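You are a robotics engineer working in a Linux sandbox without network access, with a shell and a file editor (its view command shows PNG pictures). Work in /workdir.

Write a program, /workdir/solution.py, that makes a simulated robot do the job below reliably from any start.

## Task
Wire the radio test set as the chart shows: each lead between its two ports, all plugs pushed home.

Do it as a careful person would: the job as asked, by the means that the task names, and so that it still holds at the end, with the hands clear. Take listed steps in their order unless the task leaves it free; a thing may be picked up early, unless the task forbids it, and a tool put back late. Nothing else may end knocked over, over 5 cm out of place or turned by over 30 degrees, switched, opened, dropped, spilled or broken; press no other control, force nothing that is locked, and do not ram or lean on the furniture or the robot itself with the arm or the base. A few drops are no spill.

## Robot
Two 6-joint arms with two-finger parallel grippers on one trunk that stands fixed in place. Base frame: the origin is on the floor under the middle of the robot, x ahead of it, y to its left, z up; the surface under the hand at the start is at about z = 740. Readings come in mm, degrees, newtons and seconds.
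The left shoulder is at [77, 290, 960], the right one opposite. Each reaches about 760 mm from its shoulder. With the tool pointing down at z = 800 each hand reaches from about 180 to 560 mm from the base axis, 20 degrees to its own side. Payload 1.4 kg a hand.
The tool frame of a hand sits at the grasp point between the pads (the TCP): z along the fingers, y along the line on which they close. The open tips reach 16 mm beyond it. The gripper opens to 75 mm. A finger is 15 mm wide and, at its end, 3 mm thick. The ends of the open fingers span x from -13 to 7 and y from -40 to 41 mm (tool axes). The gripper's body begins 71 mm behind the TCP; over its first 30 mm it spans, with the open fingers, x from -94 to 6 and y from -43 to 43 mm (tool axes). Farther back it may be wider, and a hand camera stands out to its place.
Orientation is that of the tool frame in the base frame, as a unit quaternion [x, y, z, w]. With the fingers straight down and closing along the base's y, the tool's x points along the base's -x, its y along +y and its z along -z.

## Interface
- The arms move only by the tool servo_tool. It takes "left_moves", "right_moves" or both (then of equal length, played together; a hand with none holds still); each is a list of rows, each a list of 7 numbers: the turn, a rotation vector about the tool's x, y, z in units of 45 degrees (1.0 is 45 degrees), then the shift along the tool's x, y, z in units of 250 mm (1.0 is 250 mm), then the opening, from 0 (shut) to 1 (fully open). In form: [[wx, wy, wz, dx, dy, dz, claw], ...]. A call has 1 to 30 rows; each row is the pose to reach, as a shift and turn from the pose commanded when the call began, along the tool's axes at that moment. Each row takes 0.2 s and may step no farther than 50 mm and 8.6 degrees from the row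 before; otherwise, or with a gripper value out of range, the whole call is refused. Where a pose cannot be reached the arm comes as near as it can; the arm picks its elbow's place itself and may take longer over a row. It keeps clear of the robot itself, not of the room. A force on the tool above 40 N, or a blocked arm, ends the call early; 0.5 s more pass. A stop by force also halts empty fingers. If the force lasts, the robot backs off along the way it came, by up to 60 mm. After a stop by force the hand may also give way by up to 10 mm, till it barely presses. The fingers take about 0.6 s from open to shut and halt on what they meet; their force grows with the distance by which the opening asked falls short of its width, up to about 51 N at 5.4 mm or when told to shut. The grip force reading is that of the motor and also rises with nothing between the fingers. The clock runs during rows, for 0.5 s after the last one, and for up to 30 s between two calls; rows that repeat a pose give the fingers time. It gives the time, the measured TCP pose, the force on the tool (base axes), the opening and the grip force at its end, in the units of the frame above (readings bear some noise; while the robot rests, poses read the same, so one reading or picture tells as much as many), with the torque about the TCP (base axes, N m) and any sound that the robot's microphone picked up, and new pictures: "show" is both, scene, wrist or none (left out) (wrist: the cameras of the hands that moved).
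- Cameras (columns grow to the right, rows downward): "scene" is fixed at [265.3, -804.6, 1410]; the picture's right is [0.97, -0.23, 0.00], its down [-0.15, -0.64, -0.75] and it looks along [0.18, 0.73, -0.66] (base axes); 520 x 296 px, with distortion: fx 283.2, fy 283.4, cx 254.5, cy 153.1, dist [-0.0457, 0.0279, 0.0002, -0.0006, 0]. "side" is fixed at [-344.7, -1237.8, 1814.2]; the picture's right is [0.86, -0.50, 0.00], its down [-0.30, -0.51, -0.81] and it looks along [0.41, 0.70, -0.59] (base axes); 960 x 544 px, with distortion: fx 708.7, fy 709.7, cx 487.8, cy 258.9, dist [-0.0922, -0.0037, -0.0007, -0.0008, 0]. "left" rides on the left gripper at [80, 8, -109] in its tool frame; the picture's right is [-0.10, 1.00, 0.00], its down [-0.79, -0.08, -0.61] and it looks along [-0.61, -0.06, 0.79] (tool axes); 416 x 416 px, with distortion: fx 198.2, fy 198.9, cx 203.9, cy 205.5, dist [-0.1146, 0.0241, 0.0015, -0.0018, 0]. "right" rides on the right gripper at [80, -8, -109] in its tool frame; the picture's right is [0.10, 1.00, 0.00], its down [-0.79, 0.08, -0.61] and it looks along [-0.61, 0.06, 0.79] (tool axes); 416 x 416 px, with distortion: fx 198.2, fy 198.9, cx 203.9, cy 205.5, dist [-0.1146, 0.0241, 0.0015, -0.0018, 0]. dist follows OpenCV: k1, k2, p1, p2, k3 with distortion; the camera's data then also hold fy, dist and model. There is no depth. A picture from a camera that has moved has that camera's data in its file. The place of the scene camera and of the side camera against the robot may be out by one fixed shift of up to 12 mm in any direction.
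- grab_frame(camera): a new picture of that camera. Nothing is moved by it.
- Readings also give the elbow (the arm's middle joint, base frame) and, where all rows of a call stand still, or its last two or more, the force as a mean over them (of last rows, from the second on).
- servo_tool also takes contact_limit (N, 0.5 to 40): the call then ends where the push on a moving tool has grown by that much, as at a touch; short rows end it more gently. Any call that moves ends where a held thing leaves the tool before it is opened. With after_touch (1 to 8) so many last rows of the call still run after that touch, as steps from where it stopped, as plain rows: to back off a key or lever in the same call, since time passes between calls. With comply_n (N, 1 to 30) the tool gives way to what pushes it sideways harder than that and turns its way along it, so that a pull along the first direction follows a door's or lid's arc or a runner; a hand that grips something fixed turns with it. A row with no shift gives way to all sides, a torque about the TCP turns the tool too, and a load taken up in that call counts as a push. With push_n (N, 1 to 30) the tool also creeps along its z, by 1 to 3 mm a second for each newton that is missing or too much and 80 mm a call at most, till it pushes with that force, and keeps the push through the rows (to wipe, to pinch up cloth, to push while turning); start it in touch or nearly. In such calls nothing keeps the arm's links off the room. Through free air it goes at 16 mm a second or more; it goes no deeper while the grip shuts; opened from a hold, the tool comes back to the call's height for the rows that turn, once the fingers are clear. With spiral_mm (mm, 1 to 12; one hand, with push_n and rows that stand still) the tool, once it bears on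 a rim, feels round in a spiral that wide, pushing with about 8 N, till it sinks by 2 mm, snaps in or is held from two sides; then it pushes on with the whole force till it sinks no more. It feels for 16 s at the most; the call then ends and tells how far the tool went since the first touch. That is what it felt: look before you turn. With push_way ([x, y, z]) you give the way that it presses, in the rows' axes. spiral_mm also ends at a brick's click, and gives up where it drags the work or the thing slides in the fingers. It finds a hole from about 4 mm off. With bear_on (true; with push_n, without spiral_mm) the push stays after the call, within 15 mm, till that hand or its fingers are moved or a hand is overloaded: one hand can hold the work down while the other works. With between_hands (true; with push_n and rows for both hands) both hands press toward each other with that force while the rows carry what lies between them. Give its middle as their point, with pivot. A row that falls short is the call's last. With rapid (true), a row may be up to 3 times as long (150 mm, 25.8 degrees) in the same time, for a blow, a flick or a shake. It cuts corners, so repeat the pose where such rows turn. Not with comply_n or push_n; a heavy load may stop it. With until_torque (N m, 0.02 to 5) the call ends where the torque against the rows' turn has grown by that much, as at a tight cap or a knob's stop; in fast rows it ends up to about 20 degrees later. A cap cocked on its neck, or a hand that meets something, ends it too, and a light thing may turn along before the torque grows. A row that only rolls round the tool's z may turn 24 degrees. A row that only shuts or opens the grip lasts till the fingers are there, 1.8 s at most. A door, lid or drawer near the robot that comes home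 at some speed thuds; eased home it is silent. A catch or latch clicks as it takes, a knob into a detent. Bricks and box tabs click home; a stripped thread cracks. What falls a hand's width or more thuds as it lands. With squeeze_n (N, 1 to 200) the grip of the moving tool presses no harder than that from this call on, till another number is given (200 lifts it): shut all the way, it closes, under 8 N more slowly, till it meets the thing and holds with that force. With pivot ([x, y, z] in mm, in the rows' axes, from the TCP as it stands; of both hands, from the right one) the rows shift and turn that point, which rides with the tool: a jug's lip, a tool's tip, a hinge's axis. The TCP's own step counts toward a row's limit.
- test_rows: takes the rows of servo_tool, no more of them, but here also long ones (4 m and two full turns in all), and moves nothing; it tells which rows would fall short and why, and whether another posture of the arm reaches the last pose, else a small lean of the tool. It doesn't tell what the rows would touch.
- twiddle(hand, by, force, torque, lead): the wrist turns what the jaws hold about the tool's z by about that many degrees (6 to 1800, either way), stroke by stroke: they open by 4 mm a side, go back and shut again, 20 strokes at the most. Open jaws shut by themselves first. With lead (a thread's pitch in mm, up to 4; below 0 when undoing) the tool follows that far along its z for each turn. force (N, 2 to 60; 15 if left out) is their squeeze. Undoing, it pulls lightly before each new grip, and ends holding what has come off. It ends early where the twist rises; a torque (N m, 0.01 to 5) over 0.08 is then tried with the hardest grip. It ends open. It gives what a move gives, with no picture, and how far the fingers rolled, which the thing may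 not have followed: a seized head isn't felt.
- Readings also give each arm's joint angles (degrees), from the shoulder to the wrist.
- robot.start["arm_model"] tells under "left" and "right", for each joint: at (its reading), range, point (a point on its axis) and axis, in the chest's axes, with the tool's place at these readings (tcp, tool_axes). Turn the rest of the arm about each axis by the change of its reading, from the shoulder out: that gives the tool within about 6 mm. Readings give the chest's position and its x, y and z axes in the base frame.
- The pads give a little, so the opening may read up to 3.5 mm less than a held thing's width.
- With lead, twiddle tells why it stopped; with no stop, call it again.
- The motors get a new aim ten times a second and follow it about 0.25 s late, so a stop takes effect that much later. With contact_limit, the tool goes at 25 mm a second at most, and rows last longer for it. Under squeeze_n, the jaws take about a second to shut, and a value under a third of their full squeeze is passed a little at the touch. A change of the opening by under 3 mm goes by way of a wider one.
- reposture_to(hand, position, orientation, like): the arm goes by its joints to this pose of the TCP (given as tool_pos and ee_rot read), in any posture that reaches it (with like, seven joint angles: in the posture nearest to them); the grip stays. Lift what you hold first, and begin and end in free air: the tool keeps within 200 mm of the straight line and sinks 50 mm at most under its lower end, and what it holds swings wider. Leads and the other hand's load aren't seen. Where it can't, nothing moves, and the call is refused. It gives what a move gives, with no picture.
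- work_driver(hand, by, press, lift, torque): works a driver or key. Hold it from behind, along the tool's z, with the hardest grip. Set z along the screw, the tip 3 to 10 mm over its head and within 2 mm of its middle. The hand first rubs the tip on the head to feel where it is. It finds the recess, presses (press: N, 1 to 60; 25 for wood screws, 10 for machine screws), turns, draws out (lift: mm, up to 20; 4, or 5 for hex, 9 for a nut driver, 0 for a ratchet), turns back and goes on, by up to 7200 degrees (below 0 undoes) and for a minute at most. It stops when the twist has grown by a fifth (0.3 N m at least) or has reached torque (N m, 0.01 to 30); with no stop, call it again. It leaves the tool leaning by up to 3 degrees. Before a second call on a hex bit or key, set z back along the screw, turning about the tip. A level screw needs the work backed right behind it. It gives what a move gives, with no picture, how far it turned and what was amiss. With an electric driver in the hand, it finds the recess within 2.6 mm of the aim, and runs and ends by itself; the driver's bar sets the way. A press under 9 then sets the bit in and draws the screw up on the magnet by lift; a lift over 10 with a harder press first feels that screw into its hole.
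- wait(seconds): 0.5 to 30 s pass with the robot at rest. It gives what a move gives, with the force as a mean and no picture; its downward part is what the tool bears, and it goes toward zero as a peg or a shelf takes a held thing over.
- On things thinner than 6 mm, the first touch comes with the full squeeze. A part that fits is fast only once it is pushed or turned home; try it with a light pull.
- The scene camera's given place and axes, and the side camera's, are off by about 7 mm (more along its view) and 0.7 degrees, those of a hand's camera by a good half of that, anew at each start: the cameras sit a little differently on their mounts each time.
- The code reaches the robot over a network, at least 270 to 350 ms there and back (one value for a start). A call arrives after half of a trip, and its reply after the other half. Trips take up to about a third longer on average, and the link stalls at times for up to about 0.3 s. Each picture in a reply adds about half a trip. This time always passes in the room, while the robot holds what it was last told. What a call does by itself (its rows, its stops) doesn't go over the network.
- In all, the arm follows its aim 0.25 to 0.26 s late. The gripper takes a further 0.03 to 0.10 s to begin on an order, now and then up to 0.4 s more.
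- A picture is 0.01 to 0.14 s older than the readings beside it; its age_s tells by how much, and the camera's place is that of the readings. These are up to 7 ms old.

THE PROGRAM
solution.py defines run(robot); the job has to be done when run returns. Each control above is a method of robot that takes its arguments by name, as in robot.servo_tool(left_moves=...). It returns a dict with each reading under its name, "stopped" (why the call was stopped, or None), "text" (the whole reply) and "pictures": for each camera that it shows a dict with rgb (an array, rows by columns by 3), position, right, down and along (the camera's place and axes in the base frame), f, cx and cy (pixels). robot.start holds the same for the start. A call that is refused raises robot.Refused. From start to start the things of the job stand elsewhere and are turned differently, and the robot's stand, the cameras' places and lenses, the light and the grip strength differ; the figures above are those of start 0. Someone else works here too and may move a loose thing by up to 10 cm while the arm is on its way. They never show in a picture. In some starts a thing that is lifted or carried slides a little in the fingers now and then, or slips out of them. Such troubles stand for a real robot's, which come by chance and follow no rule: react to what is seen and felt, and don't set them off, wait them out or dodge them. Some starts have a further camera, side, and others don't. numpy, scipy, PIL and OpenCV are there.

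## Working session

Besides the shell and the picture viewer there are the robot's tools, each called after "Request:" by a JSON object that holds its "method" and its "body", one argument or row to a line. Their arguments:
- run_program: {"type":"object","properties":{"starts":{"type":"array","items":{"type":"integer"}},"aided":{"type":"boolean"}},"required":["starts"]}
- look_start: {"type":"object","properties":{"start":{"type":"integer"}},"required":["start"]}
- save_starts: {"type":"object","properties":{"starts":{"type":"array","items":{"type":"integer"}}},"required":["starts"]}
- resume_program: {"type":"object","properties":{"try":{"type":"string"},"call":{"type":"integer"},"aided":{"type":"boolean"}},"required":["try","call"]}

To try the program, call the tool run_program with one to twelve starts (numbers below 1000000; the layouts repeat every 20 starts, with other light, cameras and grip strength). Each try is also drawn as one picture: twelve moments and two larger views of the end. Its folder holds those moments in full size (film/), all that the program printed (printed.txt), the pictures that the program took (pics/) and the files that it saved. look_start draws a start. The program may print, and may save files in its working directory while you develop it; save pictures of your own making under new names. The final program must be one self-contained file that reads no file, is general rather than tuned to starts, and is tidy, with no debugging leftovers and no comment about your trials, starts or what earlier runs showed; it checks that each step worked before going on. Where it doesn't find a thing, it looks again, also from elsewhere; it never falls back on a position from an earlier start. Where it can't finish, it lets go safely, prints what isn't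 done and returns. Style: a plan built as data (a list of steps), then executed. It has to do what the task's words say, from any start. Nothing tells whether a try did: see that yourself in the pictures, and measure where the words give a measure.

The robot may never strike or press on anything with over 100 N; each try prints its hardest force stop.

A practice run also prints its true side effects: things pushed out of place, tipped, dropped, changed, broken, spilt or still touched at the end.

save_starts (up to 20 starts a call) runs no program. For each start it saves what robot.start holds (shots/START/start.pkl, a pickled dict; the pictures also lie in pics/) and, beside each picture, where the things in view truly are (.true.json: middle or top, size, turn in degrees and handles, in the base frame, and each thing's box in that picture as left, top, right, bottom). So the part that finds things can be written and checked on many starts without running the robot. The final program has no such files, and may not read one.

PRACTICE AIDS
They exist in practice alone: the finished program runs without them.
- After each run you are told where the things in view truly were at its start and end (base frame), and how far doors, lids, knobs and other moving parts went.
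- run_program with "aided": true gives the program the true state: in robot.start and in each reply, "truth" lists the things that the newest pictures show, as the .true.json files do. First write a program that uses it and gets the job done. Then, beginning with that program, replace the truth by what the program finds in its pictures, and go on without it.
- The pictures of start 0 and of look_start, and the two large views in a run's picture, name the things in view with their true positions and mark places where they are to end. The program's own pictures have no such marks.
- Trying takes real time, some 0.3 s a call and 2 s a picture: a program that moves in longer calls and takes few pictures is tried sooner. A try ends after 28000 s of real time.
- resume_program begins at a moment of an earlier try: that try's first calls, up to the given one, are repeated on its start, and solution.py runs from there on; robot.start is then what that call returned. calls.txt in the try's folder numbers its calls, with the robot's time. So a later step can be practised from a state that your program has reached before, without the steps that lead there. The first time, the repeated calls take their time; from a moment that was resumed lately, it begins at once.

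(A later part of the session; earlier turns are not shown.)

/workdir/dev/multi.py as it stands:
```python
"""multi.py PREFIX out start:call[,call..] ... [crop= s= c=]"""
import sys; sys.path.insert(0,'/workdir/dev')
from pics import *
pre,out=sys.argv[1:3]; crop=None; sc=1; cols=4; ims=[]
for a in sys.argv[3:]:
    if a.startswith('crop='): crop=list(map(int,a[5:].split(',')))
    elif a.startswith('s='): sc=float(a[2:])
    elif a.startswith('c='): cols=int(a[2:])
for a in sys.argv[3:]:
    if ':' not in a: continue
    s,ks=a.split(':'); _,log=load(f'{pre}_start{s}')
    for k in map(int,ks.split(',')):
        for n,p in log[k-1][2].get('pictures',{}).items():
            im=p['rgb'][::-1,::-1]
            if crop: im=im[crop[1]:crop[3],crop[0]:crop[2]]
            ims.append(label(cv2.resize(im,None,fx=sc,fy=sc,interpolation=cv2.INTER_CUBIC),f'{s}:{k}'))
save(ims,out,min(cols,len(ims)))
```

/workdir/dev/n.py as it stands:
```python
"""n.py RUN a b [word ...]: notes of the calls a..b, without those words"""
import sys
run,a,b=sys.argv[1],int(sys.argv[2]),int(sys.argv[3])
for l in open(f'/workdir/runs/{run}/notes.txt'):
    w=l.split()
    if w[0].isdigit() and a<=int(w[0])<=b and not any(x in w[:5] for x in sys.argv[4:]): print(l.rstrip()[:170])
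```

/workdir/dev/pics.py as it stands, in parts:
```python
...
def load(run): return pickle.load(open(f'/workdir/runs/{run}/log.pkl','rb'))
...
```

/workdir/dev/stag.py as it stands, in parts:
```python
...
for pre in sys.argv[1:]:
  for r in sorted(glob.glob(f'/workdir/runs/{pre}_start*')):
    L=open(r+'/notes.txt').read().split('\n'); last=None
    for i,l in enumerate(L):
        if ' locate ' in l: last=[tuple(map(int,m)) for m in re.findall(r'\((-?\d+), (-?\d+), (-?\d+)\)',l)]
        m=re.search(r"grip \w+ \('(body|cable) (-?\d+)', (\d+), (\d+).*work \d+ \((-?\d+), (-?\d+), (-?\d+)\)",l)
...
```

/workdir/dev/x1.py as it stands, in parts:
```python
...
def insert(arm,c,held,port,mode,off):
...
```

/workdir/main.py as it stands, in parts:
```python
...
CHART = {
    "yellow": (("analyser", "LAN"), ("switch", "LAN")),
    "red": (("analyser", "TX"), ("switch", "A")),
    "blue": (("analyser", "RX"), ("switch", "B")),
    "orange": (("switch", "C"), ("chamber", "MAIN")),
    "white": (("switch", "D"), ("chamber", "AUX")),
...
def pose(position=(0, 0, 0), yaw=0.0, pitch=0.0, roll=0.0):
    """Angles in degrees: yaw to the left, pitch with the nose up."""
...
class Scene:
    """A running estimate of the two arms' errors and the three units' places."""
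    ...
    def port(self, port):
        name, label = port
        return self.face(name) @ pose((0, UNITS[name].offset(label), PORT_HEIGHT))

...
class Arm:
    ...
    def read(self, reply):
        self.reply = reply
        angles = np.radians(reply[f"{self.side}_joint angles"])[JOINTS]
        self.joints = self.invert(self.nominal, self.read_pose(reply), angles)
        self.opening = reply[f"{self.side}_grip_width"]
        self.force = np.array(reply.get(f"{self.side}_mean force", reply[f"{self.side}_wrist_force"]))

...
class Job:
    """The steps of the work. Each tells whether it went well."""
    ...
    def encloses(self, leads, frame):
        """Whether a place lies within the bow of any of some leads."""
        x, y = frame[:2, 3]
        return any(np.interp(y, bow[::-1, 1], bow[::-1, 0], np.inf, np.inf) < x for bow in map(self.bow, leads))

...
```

```bash
cd /workdir && ls runs/*/notes.txt | cut -d/ -f2 | cut -d_ -f1 | uniq -c | paste -s; python dev/stag.py 018 020 022 | paste - - 
```

```text
      2 013	      8 015	      1 017	      8 018	      8 020	      1 021	      8 022
b -7 18:12 150 want -19 -36 0 got -19 -37 1 miss 1	b -7 18:13 189 want 10 15 -50 got 9 15 0 miss 1
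b -7 18:13 262 want -5 -17 0 got 0 -19 -1 miss 5	b -7 18:13 365 want -2 -18 0 got -5 -20 -5 miss 4
b -7 18:13 398 want -6 -17 0 got -6 -13 -5 miss 4	b -7 18:13 422 want -18 2 0 got -17 4 -1 miss 2
b -7 18:13 494 want 18 -2 0 got 19 -3 -1 miss 1	b -7 18:13 535 want -3 18 0 got -2 15 1 miss 3
b -7 18:13 559 want -3 18 0 got 1 15 2 miss 5	b -7 18:14 162 want 50 8 -54 got 50 9 -7 miss 1
b -7 18:15 157 want -54 -8 0 got -52 -9 8 miss 2	b -7 20:2 187 want -23 -11 0 got -29 -11 -2 miss 6
b -7 20:2 244 want -17 -54 0 got -15 -51 -6 miss 4	b -7 20:5 259 want 27 67 0 got 36 63 36 miss 10
b -7 22:25 203 want 23 71 0 got 28 10 40 miss 61	b 0 18:11 167 want 23 10 104 got 15 19 41 miss 12
b 0 18:12 24 want 12 -23 0 got 13 -23 -7 miss 1	b 0 18:12 112 want 14 55 0 got 6 53 17 miss 8
b 0 18:12 158 want 0 0 -82 got 1 0 -29 miss 1	b 0 18:12 236 want 0 0 -82 got -178 -79 -26 miss 195
b 0 18:12 325 want 13 13 0 got 10 11 0 miss 4	b 0 18:13 173 want 8 16 -42 got 8 14 5 miss 2
b 0 18:13 181 want -10 -15 0 got -9 -14 1 miss 1	b 0 18:13 215 want 17 6 0 got 17 6 0 miss 0
b 0 18:13 237 want -22 13 0 got -20 17 12 miss 4	b 0 18:13 245 want 0 -18 0 got 3 -14 3 miss 5
b 0 18:13 253 want 1 18 0 got 6 21 15 miss 6	b 0 18:13 348 want -4 -36 0 got -7 -34 -1 miss 4
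b 0 18:13 373 want 0 -18 0 got 3 -18 -5 miss 3	b 0 18:13 406 want -4 -17 0 got -3 -16 -6 miss 1
b 0 18:13 414 want 18 -3 0 got 15 -3 -1 miss 3	b 0 18:13 430 want -18 2 0 got -15 7 2 miss 6
b 0 18:13 461 want -18 1 0 got -21 0 -3 miss 3	b 0 18:13 470 want -18 0 0 got -15 1 1 miss 3
b 0 18:13 478 want -18 1 0 got -15 7 4 miss 7	b 0 18:13 502 want -18 2 0 got -19 4 1 miss 2
b 0 18:13 518 want -3 18 0 got -2 16 1 miss 2	b 0 18:13 526 want 3 -18 0 got 1 -19 -2 miss 2
b 0 18:13 543 want -3 18 0 got 3 16 2 miss 6	b 0 18:14 152 want -10 -15 0 got -9 -17 1 miss 2
b 0 18:15 124 want -6 17 0 got -5 12 4 miss 5	b 0 18:15 132 want -22 13 0 got -22 9 3 miss 4
b 0 18:15 141 want -74 63 28 got -75 62 20 miss 1	b 0 18:8 120 want 16 37 0 got 19 39 8 miss 4
b 0 20:10 146 want 55 34 0 got 51 36 -1 miss 4	b 0 20:13 166 want 11 23 0 got 8 21 0 miss 4
b 0 20:17 65 want 21 61 0 got 22 60 11 miss 1	b 0 20:19 37 want -53 52 0 got -53 55 13 miss 3
b 0 20:19 157 want 18 -54 -130 got -16 -87 -93 miss 47	b 0 20:2 179 want -17 5 0 got -11 4 2 miss 6
b 0 20:5 191 want -7 -14 27 got -5 -15 27 miss 2	b 0 20:5 232 want 73 21 0 got 73 22 -1 miss 1
b 0 22:21 26 want 11 53 0 got 6 56 -2 miss 6	b 0 22:21 37 want -71 13 0 got -73 15 12 miss 3
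b 0 22:21 71 want 12 -22 0 got 13 -19 -3 miss 3	b 0 22:22 168 want -39 -9 0 got -41 -9 0 miss 2
b 0 22:25 164 want 69 58 0 got 68 59 4 miss 1	b 0 22:25 173 want 22 12 0 got 22 12 2 miss 0
b 0 22:25 319 want 24 7 0 got 20 14 4 miss 8	b 0 22:27 142 want 0 0 -113 got -5 -1 -69 miss 5
b 0 22:31 160 want -52 -61 115 got -10 -46 58 miss 45	b 0 22:39 92 want 0 0 -126 got -4 -4 -69 miss 6
b 0 22:39 272 want 0 0 111 got -6 1 53 miss 6	b 7 18:12 84 want -44 -32 0 got -42 -34 -12 miss 3
b 7 18:12 94 want 24 27 0 got 25 26 7 miss 1	b 7 18:12 102 want -41 -35 0 got -36 -41 -16 miss 8
b 7 18:12 122 want -41 -35 0 got -41 -35 -13 miss 0	b 7 18:13 156 want -88 -41 0 got -85 -41 -18 miss 3
b 7 18:13 165 want 34 13 -103 got 24 15 -41 miss 10	b 7 18:13 198 want 5 -25 0 got 8 -26 1 miss 3
b 7 18:13 271 want -5 -17 0 got -4 -15 -3 miss 2	b 7 18:13 280 want 4 18 0 got 4 19 3 miss 1
b 7 18:13 381 want -1 18 0 got -1 14 -1 miss 4	b 7 18:13 438 want 18 -3 0 got 20 -5 0 miss 3
b 7 18:13 486 want 18 -2 0 got 19 -2 1 miss 1	b 7 18:13 551 want 2 -18 0 got 1 -19 -3 miss 1
b 7 18:14 124 want -29 28 -71 got -32 13 -16 miss 15	b 7 18:15 149 want -9 35 0 got -7 32 7 miss 4
b 7 18:8 78 want 17 -7 0 got 19 -5 0 miss 3	b 7 20:13 141 want -53 -21 0 got -51 -18 -13 miss 4
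b 7 20:19 237 want -9 -35 0 got -8 -36 -3 miss 1	b 7 20:19 334 want 14 12 -74 got 12 14 -63 miss 3
b 7 20:19 343 want -57 4 0 got -58 5 0 miss 1	b 7 20:19 363 want 35 9 0 got 31 6 0 miss 5
b 7 20:2 212 want -45 -35 -71 got -42 -13 -10 miss 22	b 7 20:5 211 want 17 48 0 got 17 46 177 miss 2
b 7 20:5 267 want 15 10 0 got 10 4 18 miss 8	b 7 22:25 131 want 36 -3 0 got 36 -5 0 miss 2
b 7 22:25 366 want 62 -41 63 got 69 -38 30 miss 8	b 7 22:27 47 want -30 20 -51 got -27 18 -26 miss 4
b 7 22:27 240 want -20 -35 86 got -22 -34 24 miss 2	b 7 22:31 100 want 24 9 99 got 19 45 74 miss 36
b 7 22:31 196 want -43 38 0 got -39 33 8 miss 6	c 0 18:11 159 want -51 18 0 got -52 20 2 miss 2
c 0 18:11 201 want -11 -56 0 got -8 -59 -11 miss 4	c 0 18:11 226 want -42 38 66 got -31 21 23 miss 20
c 0 18:9 90 want -53 52 0 got -52 52 13 miss 1	c 0 20:13 85 want -41 -51 0 got -39 -72 -30 miss 21
c 0 20:13 233 want -36 -65 0 got -30 -60 -1 miss 8	c 0 20:16 80 want -43 38 0 got -48 46 9 miss 9
c 0 20:16 239 want -63 67 0 got -65 67 11 miss 2	c 0 20:16 357 want -114 19 0 got -15 -48 -80 miss 120
c 0 20:16 413 want -54 -4 94 got -40 4 54 miss 16	c 0 20:18 207 want 25 26 -63 got 40 39 -18 miss 20
c 0 20:19 45 want -26 25 0 got -25 18 -1 miss 7	c 0 20:19 55 want -27 24 0 got -25 17 4 miss 7
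c 0 20:2 271 want -27 106 0 got -32 126 30 miss 21	c 0 20:5 251 want 18 54 0 got 21 29 -15 miss 25
c 0 20:5 308 want -45 35 0 got -45 36 0 miss 1	c 0 22:22 197 want -80 68 -107 got -54 9 -56 miss 64
c 0 22:24 147 want -33 15 0 got -29 15 0 miss 4	c 0 22:25 28 want -60 -25 0 got -60 -28 -14 miss 3
c 0 22:25 194 want 36 103 0 got 39 74 -6 miss 29	c 0 22:25 222 want 23 71 0 got 14 17 40 miss 55
c 0 22:25 233 want 13 13 -66 got -14 -6 12 miss 33	c 0 22:25 329 want 10 15 -123 got 30 4 -77 miss 23
c 0 22:31 138 want -18 -54 0 got -16 -62 -16 miss 8	c 0 22:31 279 want 64 -63 124 got 41 16 23 miss 82
c 0 22:36 148 want -62 -19 0 got -66 -22 -3 miss 5	c 0 22:36 183 want -49 -14 0 got -48 -11 -4 miss 3
c 0 22:36 268 want -71 22 0 got -73 22 0 miss 2	c 1 18:13 95 want -13 -52 -104 got 8 -31 -33 miss 30
c 1 18:14 135 want 71 -38 -82 got 62 -36 -57 miss 9	c 1 18:14 231 want -43 37 0 got -45 39 3 miss 3
c 1 18:15 115 want -52 -38 -13 got -50 -34 -6 miss 4	c 1 20:16 316 want -49 43 0 got -41 37 -3 miss 10
c 1 20:16 366 want -5 -97 130 got 15 0 -8 miss 99	c 1 20:16 388 want -21 -113 118 got -12 3 17 miss 116
c 1 20:16 401 want -54 -102 130 got -1 1 7 miss 116	c 1 20:19 67 want -1 -51 65 got 8 -47 26 miss 10
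c 1 20:19 212 want -85 -47 0 got -82 -54 13 miss 8	c 1 20:19 352 want 35 9 0 got 7 -10 0 miss 34
c 1 20:19 385 want 11 56 0 got -1 51 6 miss 13	c 1 22:21 151 want -25 -32 0 got -24 -28 4 miss 4
c 1 22:21 217 want -60 44 68 got -46 30 32 miss 20	c 1 22:24 184 want 9 -35 0 got 8 -39 -11 miss 4
c 1 22:25 379 want 25 -31 0 got 15 -33 -19 miss 10	c 1 22:25 435 want -62 90 -130 got -93 2 -122 miss 93
c 1 22:31 90 want -68 22 0 got -71 18 6 miss 5	c 1 22:39 305 want -6 -25 0 got -2 -29 -15 miss 6
c 2 18:12 183 want -61 66 0 got -57 74 0 miss 9	c 2 18:8 213 want 1 -36 0 got 2 -30 0 miss 6
c 2 20:16 306 want 53 -20 130 got 2 33 73 miss 74	c 2 22:22 223 want -33 104 0 got -33 102 4 miss 2
c 2 22:25 354 want 7 114 0 got 11 37 -27 miss 77	c 2 22:39 116 want -33 39 0 got -33 38 -1 miss 1
c 2 22:39 340 want -50 19 0 got -61 33 24 miss 18	c 3 18:14 144 want -89 -39 0 got -92 -26 37 miss 13
c 3 18:9 236 want -91 -10 0 got -98 -25 -28 miss 17	c 3 22:25 213 want 25 26 -66 got -4 8 -40 miss 34
c 4 18:13 104 want 103 -22 -71 got 101 -3 -44 miss 19	c 4 18:13 335 want 44 -32 -54 got 45 -25 -30 miss 7
c 4 18:9 113 want 32 -43 -79 got 0 0 1 miss 54	c 4 18:9 122 want 32 -44 -81 got 52 -34 -32 miss 22
c 4 20:17 259 want -13 49 90 got -5 -2 -3 miss 52	c 4 20:2 235 want -97 -47 -64 got -63 -21 -28 miss 43
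c 4 22:22 275 want 19 31 0 got 13 16 4 miss 16	c 4 22:27 168 want -80 90 0 got -77 84 -1 miss 7
c 4 22:27 216 want -79 69 80 got -19 6 -5 miss 87	c 4 22:27 228 want -67 60 85 got 1 2 -1 miss 89
c 4 22:39 169 want -23 52 42 got -8 0 -2 miss 54	c 4 22:39 182 want -25 51 44 got -17 -1 -12 miss 53
c 4 22:39 193 want -10 50 56 got 17 0 -5 miss 57	c 4 22:39 204 want 10 56 91 got 66 39 9 miss 59
c 5 20:2 222 want -30 -58 0 got -33 -16 3 miss 42	
```

```bash
cd /workdir && python dev/n.py 022_start25 425 520 down hover shut "in" standoff ready seat | cut -c1-130 | head -40; python dev/multi.py 022 out 25:435,445,490,492,494,496,498,500 c=4
```

```text
429 1226s l WEDGED 1.5 f[0. 0. -0.]
434 1239s l locate 5 [0.47] [(345, 182, 135)] f[-3. 0. 0.]
435 1265s l locate 5 [0.48] [(345, 182, 136)] f[-2. 1. 0.]
435 1265s l grip left ('cable 1', 4, 180, 0) 115 573 work 875 (327, 74, 6) f[-2. 1. 0.]
444 1305s l locate 4 [('again', 0.0)] [] f[2. -2. -0.]
445 1308s l locate 8 [0.88] [(411, 116, 14)] f[-4. 2. -0.]
445 1174s r grip right ('work', 0) 134 134 work 134 False f[-2. 1. -2.]
458 1349s r probe [1. 1.9 -1.1] f[-6. -1. 3.]
459 1353s r push snap [-1.7 0.6 0.3 -0.5 -0.3 0.2] f[-6. -2. 6.]
472 1390s l PRESS red ('switch', 'A') 14.4 [-1.4 1.2 -0.2] f[-2. 2. 1.]
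473 1394s l push [-3.5 1.6 -0.3 0.7 -0.1 -0.2] f[-4. 2. 4.]
479 1406s l PRESS red ('analyser', 'TX') 14.4 [0.4 -0.2 0.5] f[-0. -0. 2.]
480 1410s l push [-0.3 0.3 0.5 0. 0. -0.2] f[-8. -1. 6.]
483 1418s l locate 5 [0.52, 0.49] [(451, 221, 41), (455, 7, -105)] f[-3. 0. 0.]
485 1425s l locate 6 [0.46, 0.38, ('again', 0.35)] [(451, 222, 45), (452, 15, -95)] f[-5. 4. -0.]
487 1432s l locate 7 [0.5, 0.36] [(450, 221, 42), (452, 15, -95)] f[-3. 1. -1.]
495 1463s l locate 5 [0.5, 0.4, 0.35, ('again', 0.41)] [(451, 222, 45), (452, 15, -97)] f[0. -0. 1.]
497 1470s l locate 7 [0.52, 0.38] [(450, 221, 42), (452, 15, -97)] f[-3. 0. -1.]
499 1478s l locate 5 [0.53, 0.37, ('again', 0.37)] [(451, 223, 44), (453, 19, -102)] f[-5. 4. -1.]
507 1510s l locate 4 [0.54, 0.41, ('again', 0.41)] [(452, 222, 45), (454, 19, -102)] f[-1. 1. 1.]
509 1517s l locate 7 [0.52, 0.36] [(451, 220, 42), (454, 19, -102)] f[-3. 0. -1.]
511 1524s l locate 5 [0.53, 0.38, ('again', 0.38)] [(452, 222, 44), (453, 19, -102)] f[-5. 3. -0.]
519 1557s l locate 4 [0.55, 0.42, ('again', 0.42)] [(452, 222, 44), (453, 18, -103)] f[-3. 1. 0.]
```

View /workdir/v/out.png

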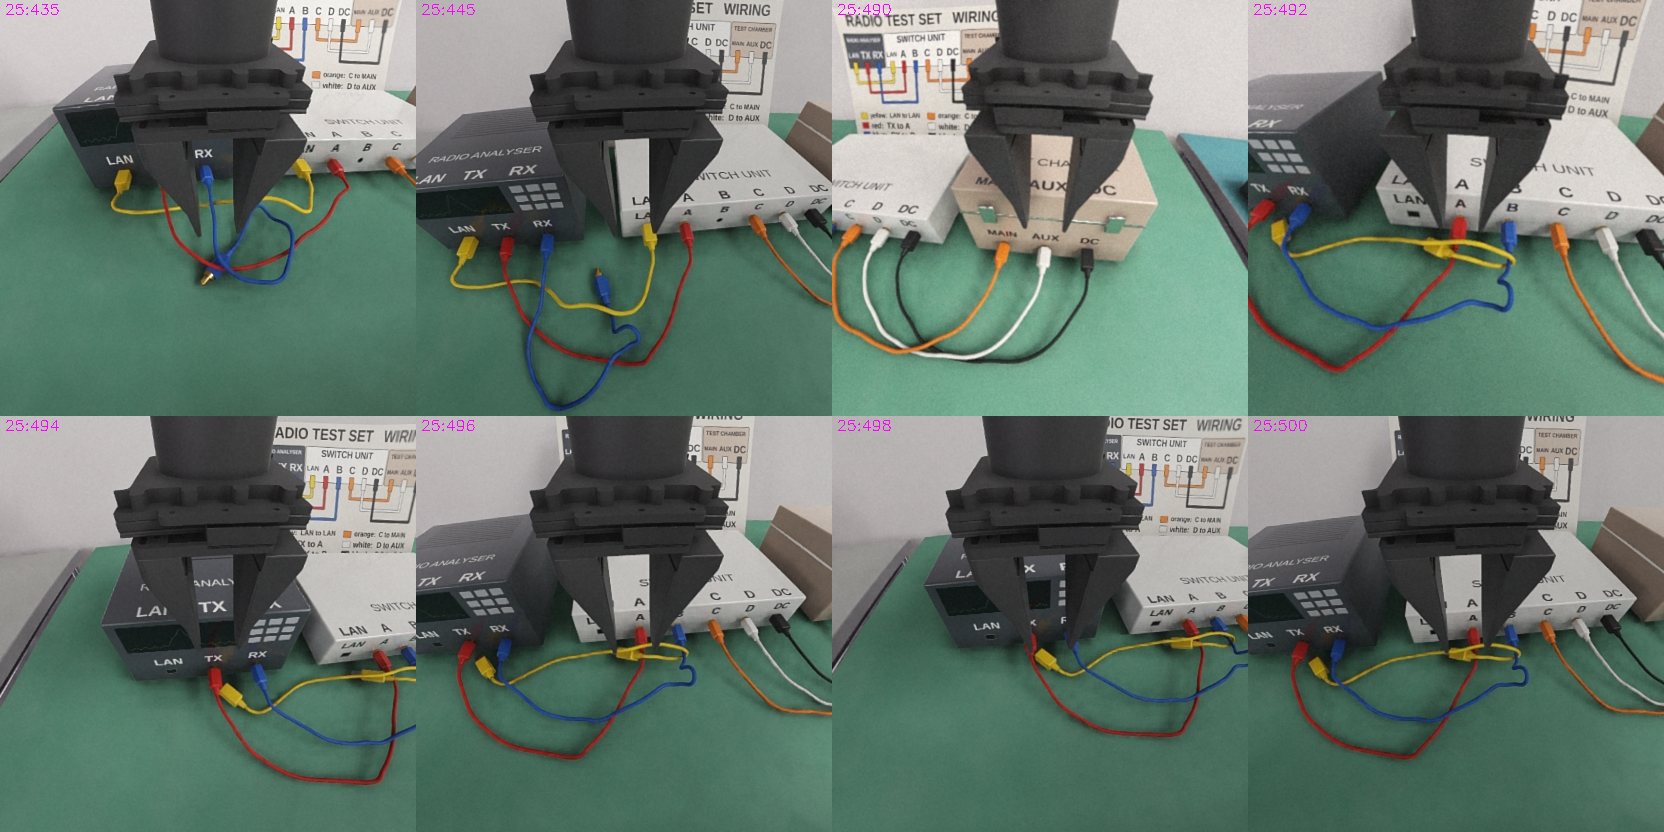

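```bash
cd /workdir && cat dev/pics.py | head -30; cat dev/wrap.py; cat dev/replay.py; cat dev/views.py; grep -m3 survey runs/022_start25/notes.txt; grep -m5 '==' runs/022_start25/notes.txt
```

```text
"""pics.py RUN out call... : montage of the pictures of these calls (ranges a-b allowed)"""
import sys,pickle,numpy as np,cv2
def load(run): return pickle.load(open(f'/workdir/runs/{run}/log.pkl','rb'))
def tile(ims,cols):
    h=max(i.shape[0] for i in ims); w=max(i.shape[1] for i in ims)
    ims=[np.pad(i,((0,h-i.shape[0]),(0,w-i.shape[1]),(0,0))) for i in ims]
    while len(ims)%cols: ims.append(ims[0]*0)
    return np.vstack([np.hstack(ims[k:k+cols]) for k in range(0,len(ims),cols)])
def save(ims,out,cols): cv2.imwrite(f'/workdir/v/{out}.png',tile(ims,cols)[...,::-1])
def label(im,t):
    im=np.ascontiguousarray(im); cv2.putText(im,str(t),(4,14),0,.5,(255,0,255),1); return im
if __name__=='__main__':
    run,out=sys.argv[1:3]; _,log=load(run); calls=[]; crop=None; sc=1; cols=4
    for a in sys.argv[3:]:
        if a.startswith('crop='): crop=list(map(int,a[5:].split(',')))
        elif a.startswith('s='): sc=float(a[2:])
        elif a.startswith('c='): cols=int(a[2:])
        elif '-' in a: x,y=map(int,a.split('-')); calls+=range(x,y+1)
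        else: calls.append(int(a))
    ims=[]
    for k in calls:
        r=log[k-1][2]
        for n,p in (r.get('pictures',{}) if isinstance(r,dict) else {}).items():
            im=p['rgb'][::-1,::-1]
            if crop: im=im[crop[1]:crop[3],crop[0]:crop[2]]
            ims.append(label(cv2.resize(im,None,fx=sc,fy=sc,interpolation=cv2.INTER_CUBIC),k))
    save(ims,out,min(cols,len(ims)))


# ---- development only: record every call
import pickle as _pickle, time as _time
_run = run
class _Recorder:
    def __init__(s, robot):
        s.robot, s.start, s.Refused, s.log = robot, robot.start, robot.Refused, []
    def count(s): return len(s.log)
    def __getattr__(s, name):
        def call(**kw):
            t=_time.time()
            try: r = getattr(s.robot, name)(**kw)
            except s.Refused as e:
                s.log.append((name, kw, ('refused', str(e)),0)); raise
            s.log.append((name, kw, r,_time.time()-t)); return r
        return call
def run(robot):
    rec = _Recorder(robot); t=_time.time()
    try: open('main.py','w').write(open('solution.py').read().split('# ---- development only: '+'record')[0])
    except Exception as e: print(e)
    try: _run(rec)
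    finally:
        _pickle.dump((dict(robot.start), rec.log), open('log.pkl', 'wb'))
        print('calls',len(rec.log),'pics',sum(len(e[2].get('pictures',())) for e in rec.log if isinstance(e[2],dict)),'real',round(_time.time()-t),'in calls',round(sum(e[3] for e in rec.log)))
"""replay a recorded try with a given build; hooks may be set by the caller"""
import pickle,sys,numpy as np
class End(BaseException): pass
class Replay:
    class Refused(Exception): pass
    def __init__(s,run,strict=False):
        s.start,s.log=pickle.load(open(f'/workdir/runs/{run}/log.pkl','rb')); s.k=0; s.strict=strict; s.last=s.start
    def count(s): return s.k
    def __getattr__(s,name):
        def call(**kw):
            if s.k>=len(s.log): raise End('log ended')
            n,k,r,_=s.log[s.k]; s.k+=1
            if n!=name or set(k)!=set(kw): raise End(f'diverged at call {s.k}: {name} {list(kw)} vs {n} {list(k)}')
            if isinstance(r,tuple): raise s.Refused(r[1])
            s.last=r; return r
        return call
def load(path):
    import types
    m=types.ModuleType('main'); sys.modules['main']=m; exec(compile(open(path).read(),path,'exec'),m.__dict__); m.SHOW=True; return m
def states(run,calls=None,quiet=True,src=None):
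    """replay; snapshots of scene and arms just before the call after each given one; all views"""
    import copy,io,contextlib
    m=load(src or f'/workdir/runs/{run}/main.py'); rb=Replay(run); arms={}; out={}; views={}
    init=m.Arm.__init__
    def new(s,*a): init(s,*a); arms[s.side]=s
    m.Arm.__init__=new
    vinit=m.View.__init__
    def vnew(s,*a,**k): vinit(s,*a,**k); views[rb.k]=s
    m.View.__init__=vnew
    def snap():
        sc=arms['left'].scene
        return copy.deepcopy(dict(scene={k:v for k,v in sc.__dict__.items()},**{k:{a:b for a,b in v.__dict__.items() if a not in('robot','scene','reply')} for k,v in arms.items()}))
    class Spy:
        start=rb.start; Refused=rb.Refused; count=rb.count
        def __getattr__(s,name):
            def call(**kw):
                if calls is None or rb.k in calls: out[rb.k]=snap()
                if calls and rb.k>=max(calls): raise End('done')
                return getattr(rb,name)(**kw)
            return call
    with contextlib.redirect_stdout(io.StringIO() if quiet else sys.stdout):
        try: m.run(Spy())
        except End as e: why=str(e)
        else: why='ran'
    print('replay:',why)
    return m,rb,arms,out,views
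"""replay runs with their own code; keep every look (pose, scene, truth) and every follow"""
import sys,io,contextlib,pickle,os,numpy as np,inspect as I
sys.path.insert(0,'/workdir/dev')
from replay import *
def dump(run):
    m=load(f'/workdir/runs/{run}/main.py'); rb=Replay(run); out=[]
    look=m.Arm.look
    def new(s,*a,**k):
        v=look(s,*a,**k); fr=I.stack(0); names=[f.function for f in fr[1:5]]
        loc={}
        for f in fr[1:6]:
            for key in('colour','port','held','plug','spot'):
                if key in f.frame.f_locals and key not in loc: loc[key]=f.frame.f_locals[key]
        pic=s.reply['pictures'][s.side]
        out.append(dict(run=run,k=rb.k,side=s.side,kind=names[0],stack=names,pic=pic,pose=v.pose.copy(),tic=s.tool_in_camera.copy(),opening=v.opening,agree=list(v.agreeing),
            state=s.scene.state.copy(),found=list(s.scene.found),plugged=set(s.scene.plugged),truth=s.reply.get('truth',[]),**loc))
        return v
    m.Arm.look=new
    with contextlib.redirect_stdout(io.StringIO()):
        try: m.run(rb)
        except End as e: print(run,e,file=sys.stderr)
        except Exception as e: print(run,repr(e),file=sys.stderr)
    pickle.dump(out,open(f'/workdir/runs/{run}/views.pkl','wb'))
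def views(run):
    p=f'/workdir/runs/{run}/views.pkl'
    if not os.path.exists(p): dump(run)
    return pickle.load(open(p,'rb'))
def make(m,d):
    sc=m.Scene(); sc.state=d['state']; sc.found=d['found']; sc.plugged=d['plugged']
    v=m.View(d['pic']); v.pose=d['pose']; v.opening=d['opening']; v.agreeing=d['agree']; v.mark_hand(d['tic'],d['opening'])
    class A: tool_in_camera=d['tic']; scene=sc; side=d['side']
    v.arm=A; sc.mark_units(v)
    return v,sc
if __name__=='__main__':
    for r in sys.argv[1:]: dump(r)
== survey left
4 14s l survey left [11, 10, 17] ['switch', 'analyser'] [483.6 -81.4 0.5 480.4 238.5 0.5 0. 0. 0. ] f[-1. 3. -0.]
== survey right
== survey left
== survey right
== take_stock
== connect black ('switch', 'DC')
== connect black ('chamber', 'DC')
```

```bash
cd /workdir && cat > dev/encl.py <<'E'
"""encl.py PREFIX.. : work grips: cost, bows that enclose the plug but not its port, pops heard before the next grip"""
import sys,glob,re,numpy as np,pickle
sys.path.insert(0,'/workdir'); import main as m
for pre in sys.argv[1:]:
  for r in sorted(glob.glob(f'/workdir/runs/{pre}_start*')):
    L=open(r+'/notes.txt').read().split('\n'); _,log=pickle.load(open(r+'/log.pkl','rb'))
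    pops=[k+1 for k,e in enumerate(log) if isinstance(e[2],dict) and 'pop' in str(e[2].get('heard',''))]
    job=m.Job.__new__(m.Job); job.scene=sc=m.Scene(); out=[]
    grips=[int(l.split()[0]) for l in L if ' grip ' in l or 'DRAW' in l or 'PRESS' in l]+[9999]
    for l in L:
        if ' survey ' in l and '==' not in l: sc.state[-9:]=list(map(float,re.findall(r'\] \[([^\]]*)\] f',l)[0].split()))
        if l.startswith('== connect'): colour=l.split()[2]; port=eval(l[l.index('('):])
        if ' locate ' in l: last=[tuple(map(int,x)) for x in re.findall(r'\((-?\d+), (-?\d+), (-?\d+)\)',l)]
        if 'push snap' in l: sc.plugged.add(port)
        if ' grip ' in l:
            k=int(l.split()[0]); nxt=min(g for g in grips if g>k); pp=[p for p in pops if k<p<=nxt]
            if "'work'" in l:
                p=(max if port==m.CHART[colour][0] else min)(last,key=lambda p:p[1]); plug=m.pose((p[0],p[1],747),p[2])
                full=[c for c in m.CHART if c!=colour and all(q in sc.plugged for q in m.CHART[c])]
                ins=[c[:3] for c in full if job.encloses([c],plug)]; bad=[c[:3] for c in full if job.encloses([c],plug) and not job.encloses([c],sc.port(port))]
                cost=int(l.split(')')[1].split()[0])
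                if ins or pp or cost>130: out.append(f"  {k} {colour} {port[1]} {p} c{cost} in{ins} BAD{bad} {'POP'*len(pp)}".replace("BAD[]","").replace("'",""))
            elif pp: out.append(f"  {k} shift {colour} POP {l.split('grip')[1][:40]}")
    print(r.split('/')[-1],'pops',pops); print('\n'.join(out))
E
python dev/encl.py 018 020 022 | grep -v '^$'
```

```text
018_start10 pops []
  181 blue B (448, 149, 32) c0 in[yel, red] BAD[yel, red] 
018_start11 pops []
  102 yellow LAN (436, 55, 29) c0 in[blu] BAD[blu] 
  143 yellow LAN (430, 60, 11) c10 in[blu] BAD[blu] 
  178 yellow LAN (452, 44, -28) c99 in[blu]  
  211 red TX (461, 23, 19) c0 in[blu] BAD[blu] 
  236 red A (450, 7, -43) c0 in[blu]  
  292 black DC (441, -260, 6) c1 in[ora, whi]  
  307 black DC (468, -293, 18) c2 in[ora, whi] BAD[ora, whi] 
018_start12 pops []
  268 yellow LAN (405, 76, 17) c0 in[red, blu]  
  306 yellow LAN (411, 126, 3) c0 in[red, blu] BAD[red, blu] 
  350 orange C (396, -282, -4) c6 in[bla] BAD[bla] 
018_start13 pops []
  47 black DC (445, -71, -6) c0 in[ora]  
  60 black DC (442, -159, 6) c0 in[ora] BAD[ora] 
  112 white D (384, -63, 27) c34 in[ora]  
018_start14 pops []
  183 yellow LAN (418, 136, 9) c0 in[red, blu]  
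  199 yellow LAN (404, 182, 0) c27 in[red, blu] BAD[red, blu] 
  243 orange MAIN (419, -284, -65) c0 in[whi, bla]  
018_start15 pops []
018_start8 pops []
  48 orange C (405, -378, 20) c31 in[bla] BAD[bla] 
  65 orange MAIN (432, -448, -62) c0 in[bla]  
  86 white AUX (401, -215, 23) c10 in[ora] BAD[ora] 
  170 blue B (449, 175, 10) c0 in[yel] BAD[yel] 
  185 blue RX (420, 154, 52) c0 in[yel]  
  222 red TX (415, -14, -2) c23 in[blu] BAD[blu] 
018_start9 pops []
  57 black DC (459, -289, 32) c0 in[ora]  
  75 black DC (460, -356, 8) c88 in[ora] BAD[ora] 
  131 white D (466, -199, 22) c9 in[ora]  
  208 blue B (467, 115, 15) c0 in[yel, red] BAD[yel, red] 
  218 blue B (467, 115, 14) c10 in[yel, red] BAD[yel, red] 
  248 blue RX (472, 114, 67) c0 in[yel, red]  
020_start10 pops []
020_start13 pops []
  46 black DC (445, -72, -2) c0 in[ora]  
  61 black DC (441, -159, 7) c0 in[ora] BAD[ora] 
  208 red TX (365, 138, -14) c64 in[blu] BAD[blu] 
  221 yellow LAN (380, 201, -28) c1 in[red, blu]  
  243 yellow LAN (408, 236, 14) c0 in[red, blu] BAD[red, blu] 
020_start16 pops [313]
  89 yellow LAN (474, 179, 32) c0 in[blu]  
  306 shift orange POP  right ('cable 2', 18, 0, 0) 107 161 wor
  327 orange C (475, -331, -18) c5 in[whi, bla] BAD[whi, bla] 
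  427 white D (489, -137, -40) c23 in[ora]  
020_start17 pops []
  190 yellow LAN (408, 11, 21) c9 in[red, blu]  
  203 yellow LAN (394, 45, -4) c0 in[red, blu] BAD[red, blu] 
  269 orange MAIN (367, -423, -63) c292 in[]  
  297 black DC (455, -265, -8) c89 in[ora, whi]  
  309 black DC (457, -309, 22) c0 in[ora, whi] BAD[ora, whi] 
020_start18 pops []
  114 black DC (431, -222, 18) c28 in[ora, whi]  
  126 black DC (459, -269, 29) c0 in[ora, whi] BAD[ora, whi] 
  171 yellow LAN (441, 96, 13) c0 in[red, blu]  
020_start19 pops []
  77 red A (425, -77, -18) c163 in[]  
  166 blue RX (450, 124, -3) c275 in[red]  
  249 yellow LAN (434, -9, 12) c11 in[red, blu]  
  394 orange MAIN (413, -375, -91) c68 in[whi]  
  408 black DC (451, -319, 20) c32 in[ora, whi]  
  421 black DC (419, -448, -18) c269 in[whi] BAD[whi] 
020_start2 pops []
020_start5 pops []
  128 black DC (455, -185, 10) c0 in[ora]  
  142 black DC (470, -270, 10) c0 in[ora] BAD[ora] 
  149 black DC (470, -270, 10) c10 in[ora] BAD[ora] 
  155 black DC (470, -270, 10) c0 in[ora] BAD[ora] 
  161 black DC (470, -270, 11) c10 in[ora] BAD[ora] 
  168 black DC (470, -270, 10) c0 in[ora] BAD[ora] 
  174 black DC (470, -270, 10) c10 in[ora] BAD[ora] 
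  219 white D (412, -161, 61) c1 in[ora]  
  317 black DC (417, -250, 19) c0 in[ora, whi] BAD[ora, whi] 
022_start21 pops []
  163 blue RX (397, 281, 69) c0 in[red]  
  179 yellow LAN (436, 136, 11) c0 in[red, blu]  
  190 yellow LAN (416, 220, 12) c0 in[red, blu] BAD[red, blu] 
  228 orange MAIN (395, -241, -36) c0 in[whi, bla]  
022_start22 pops [204]
  197 shift blue POP  left ('cable 0', 4, 0, 0) 211 543 work 
  208 blue RX (396, 100, 15) c237 in[yel]  
022_start24 pops []
  103 yellow LAN (398, 54, 20) c0 in[blu]  
  129 red TX (410, -33, -1) c0 in[blu] BAD[blu] 
  156 red A (402, -55, -65) c0 in[blu]  
  226 black DC (399, -303, 9) c0 in[ora, whi]  
  239 black DC (433, -314, 27) c0 in[ora, whi] BAD[ora, whi] 
022_start25 pops [255, 259, 454, 455]
  247 blue B (377, 274, 56) c543 in[]  POPPOP
  279 orange C (418, -337, 27) c5 in[whi, bla] BAD[whi, bla] 
  294 orange MAIN (427, -351, -56) c0 in[whi, bla]  
  392 yellow LAN (414, 101, -31) c47 in[red]  
  445 blue B (411, 116, 14) c134 in[yel, red] BAD[yel, red] POPPOP
022_start27 pops []
  189 yellow LAN (462, 219, -15) c0 in[red, blu]  
022_start31 pops [286]
  75 yellow LAN (435, 58, 22) c0 in[blu] BAD[blu] 
  113 yellow LAN (477, 64, 8) c0 in[blu]  
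  147 red TX (462, 31, 21) c0 in[blu] BAD[blu] 
  233 black DC (433, -242, 31) c0 in[ora, whi]  
  247 black DC (422, -332, -79) c416 in[whi] BAD[whi] 
  259 black DC (430, -328, -73) c826 in[whi] BAD[whi] 
  279 shift black POP  right ('cable 0', 33, 0, 0) 704 919 wor
  295 black DC (446, -356, -59) c43 in[whi] BAD[whi] 
  323 orange C (425, -284, 36) c411 in[whi, bla] BAD[whi, bla] 
022_start36 pops []
  157 yellow LAN (475, 116, 14) c4 in[red, blu]  
  168 yellow LAN (472, 171, 1) c36 in[red, blu] BAD[red, blu] 
  206 orange MAIN (473, -341, -63) c455 in[whi, bla]  
  279 orange MAIN (466, -245, -59) c0 in[whi, bla]  
022_start39 pops []
  227 red A (450, -159, -52) c238 in[]  
  292 black DC (455, -319, 12) c0 in[ora, whi]  
  352 red A (453, -86, -45) c0 in[blu]  
```

```bash
cd /workdir && python dev/multi.py 022 out 22:197,208 31:247,259,279,295,323 36:206 27:216,240 39:169,227 c=4 crop=30,110,386,416 s=1.2
```

```text
(no output)
```

View /workdir/v/out.png

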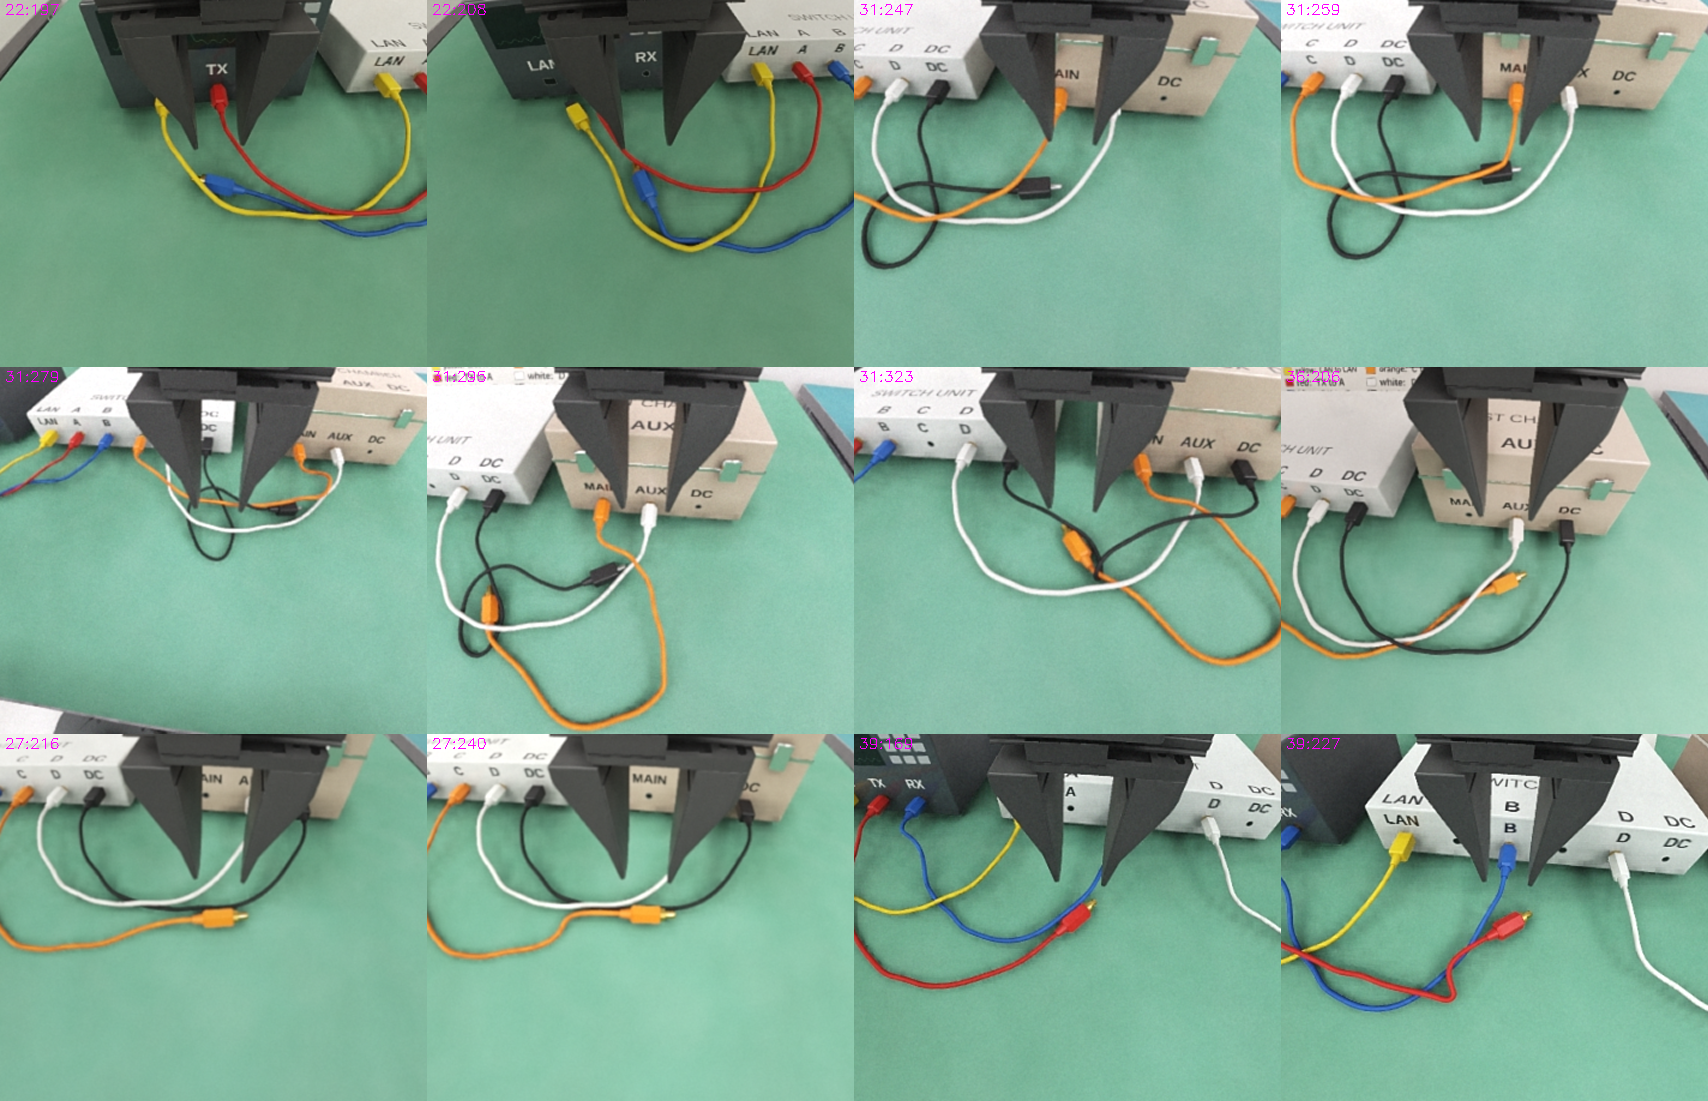

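```bash
cd /workdir && rm -rf v/src_v6 && cp -r src v/src_v6 && cat dev/edit.py && cat dev/brief.py
```

```text
def sub(path, pairs):
    s = open(path).read()
    for a, b in pairs:
        assert s.count(a) == 1, (path, s.count(a), a[:70])
        s = s.replace(a, b)
    open(path, 'w').write(s)
def between(path, start, end, new):
    s = open(path).read()
    assert s.count(start) == 1, (s.count(start), start)
    i = s.index(start); j = s.index(end, i + 1) if end else len(s)
    open(path, 'w').write(s[:i] + new + s[j:])
"""brief.py RUN [from-to] : one line per grasp"""
import re,sys
L=open(f'/workdir/runs/{sys.argv[1]}/notes.txt').read().split('\n')
a,b=map(int,sys.argv[2].split('-')) if len(sys.argv)>2 else (0,10**6)
out=[];k=0;loc=''
for l in L:
    w=l.split()
    if not w: continue
    if w[0].isdigit(): k=int(w[0])
    if not a<=k<=b: continue
    st=' STOP' if 'stopped' in l or 'blocked' in l else ''
    if w[0]=='==': out.append(re.sub(r"[(),']|connect ",'',l))
    elif w[0]=='FAILED': out.append('FAILED')
    elif w[0]=='stock': pass
    elif w[3]=='locate':
        m=re.search(r'locate \d+ (\[.*?\]) (\[.*?\])',l); loc+=' L'+re.sub(r'[ ]','',m[1]).replace('0.','.'); last=re.sub(' ','',m[2])
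    elif w[3]=='grip':
        m=re.search(r"grip (\w)\w+ \((.*?)\) (\d+) (\d+) work (\d+) (False|\(.*?\))",l)
        out.append(f"  {k} {w[1]}{loc[-30:]} {last} {m[1]} {re.sub(r'[, ]+',' ',m[2]).replace(chr(39),'').strip()} c{m[4]}"+(f" w{m[5]}->{m[6].replace(' ','')}" if m[6]!='False' else '')); loc=''
    elif not out: pass
    elif w[3]=='hover': out[-1]+=f' h{w[5]}'+st
    elif w[3]=='down': out[-1]=re.sub(r' d\[.*\]$','',out[-1])+st+' d'+re.search(r'\[.*?\]',l)[0].replace(' ',',')
    elif w[3]=='shut': out[-1]+=f' s{w[4]}'+st
    elif w[3]=='ready': pass
    elif w[3]=='standoff': out[-1]+=st
    elif w[3]=='in':
        out[-1]+=f' i{w[5]}/{w[6]}' 
    elif w[3]=='probe': out[-1]+=' p'+re.search(r'\[.*?\]',l)[0].replace(' ',',')+st
    elif w[3]=='push': out[-1]+=(' SNAP' if 'snap' in l else ' x')+st
    elif w[3]=='seat': out[-1]+=' '+w[4][:3]+w[7]+'/'+w[8].strip('[')+'/'+w[9].strip(']')
    elif w[3]=='survey': out[-1]+=' '+' '.join(w[4:9])
    else: out[-1]+=' {'+' '.join(w[3:])[:150]+'}'
print('\n'.join(out))
```

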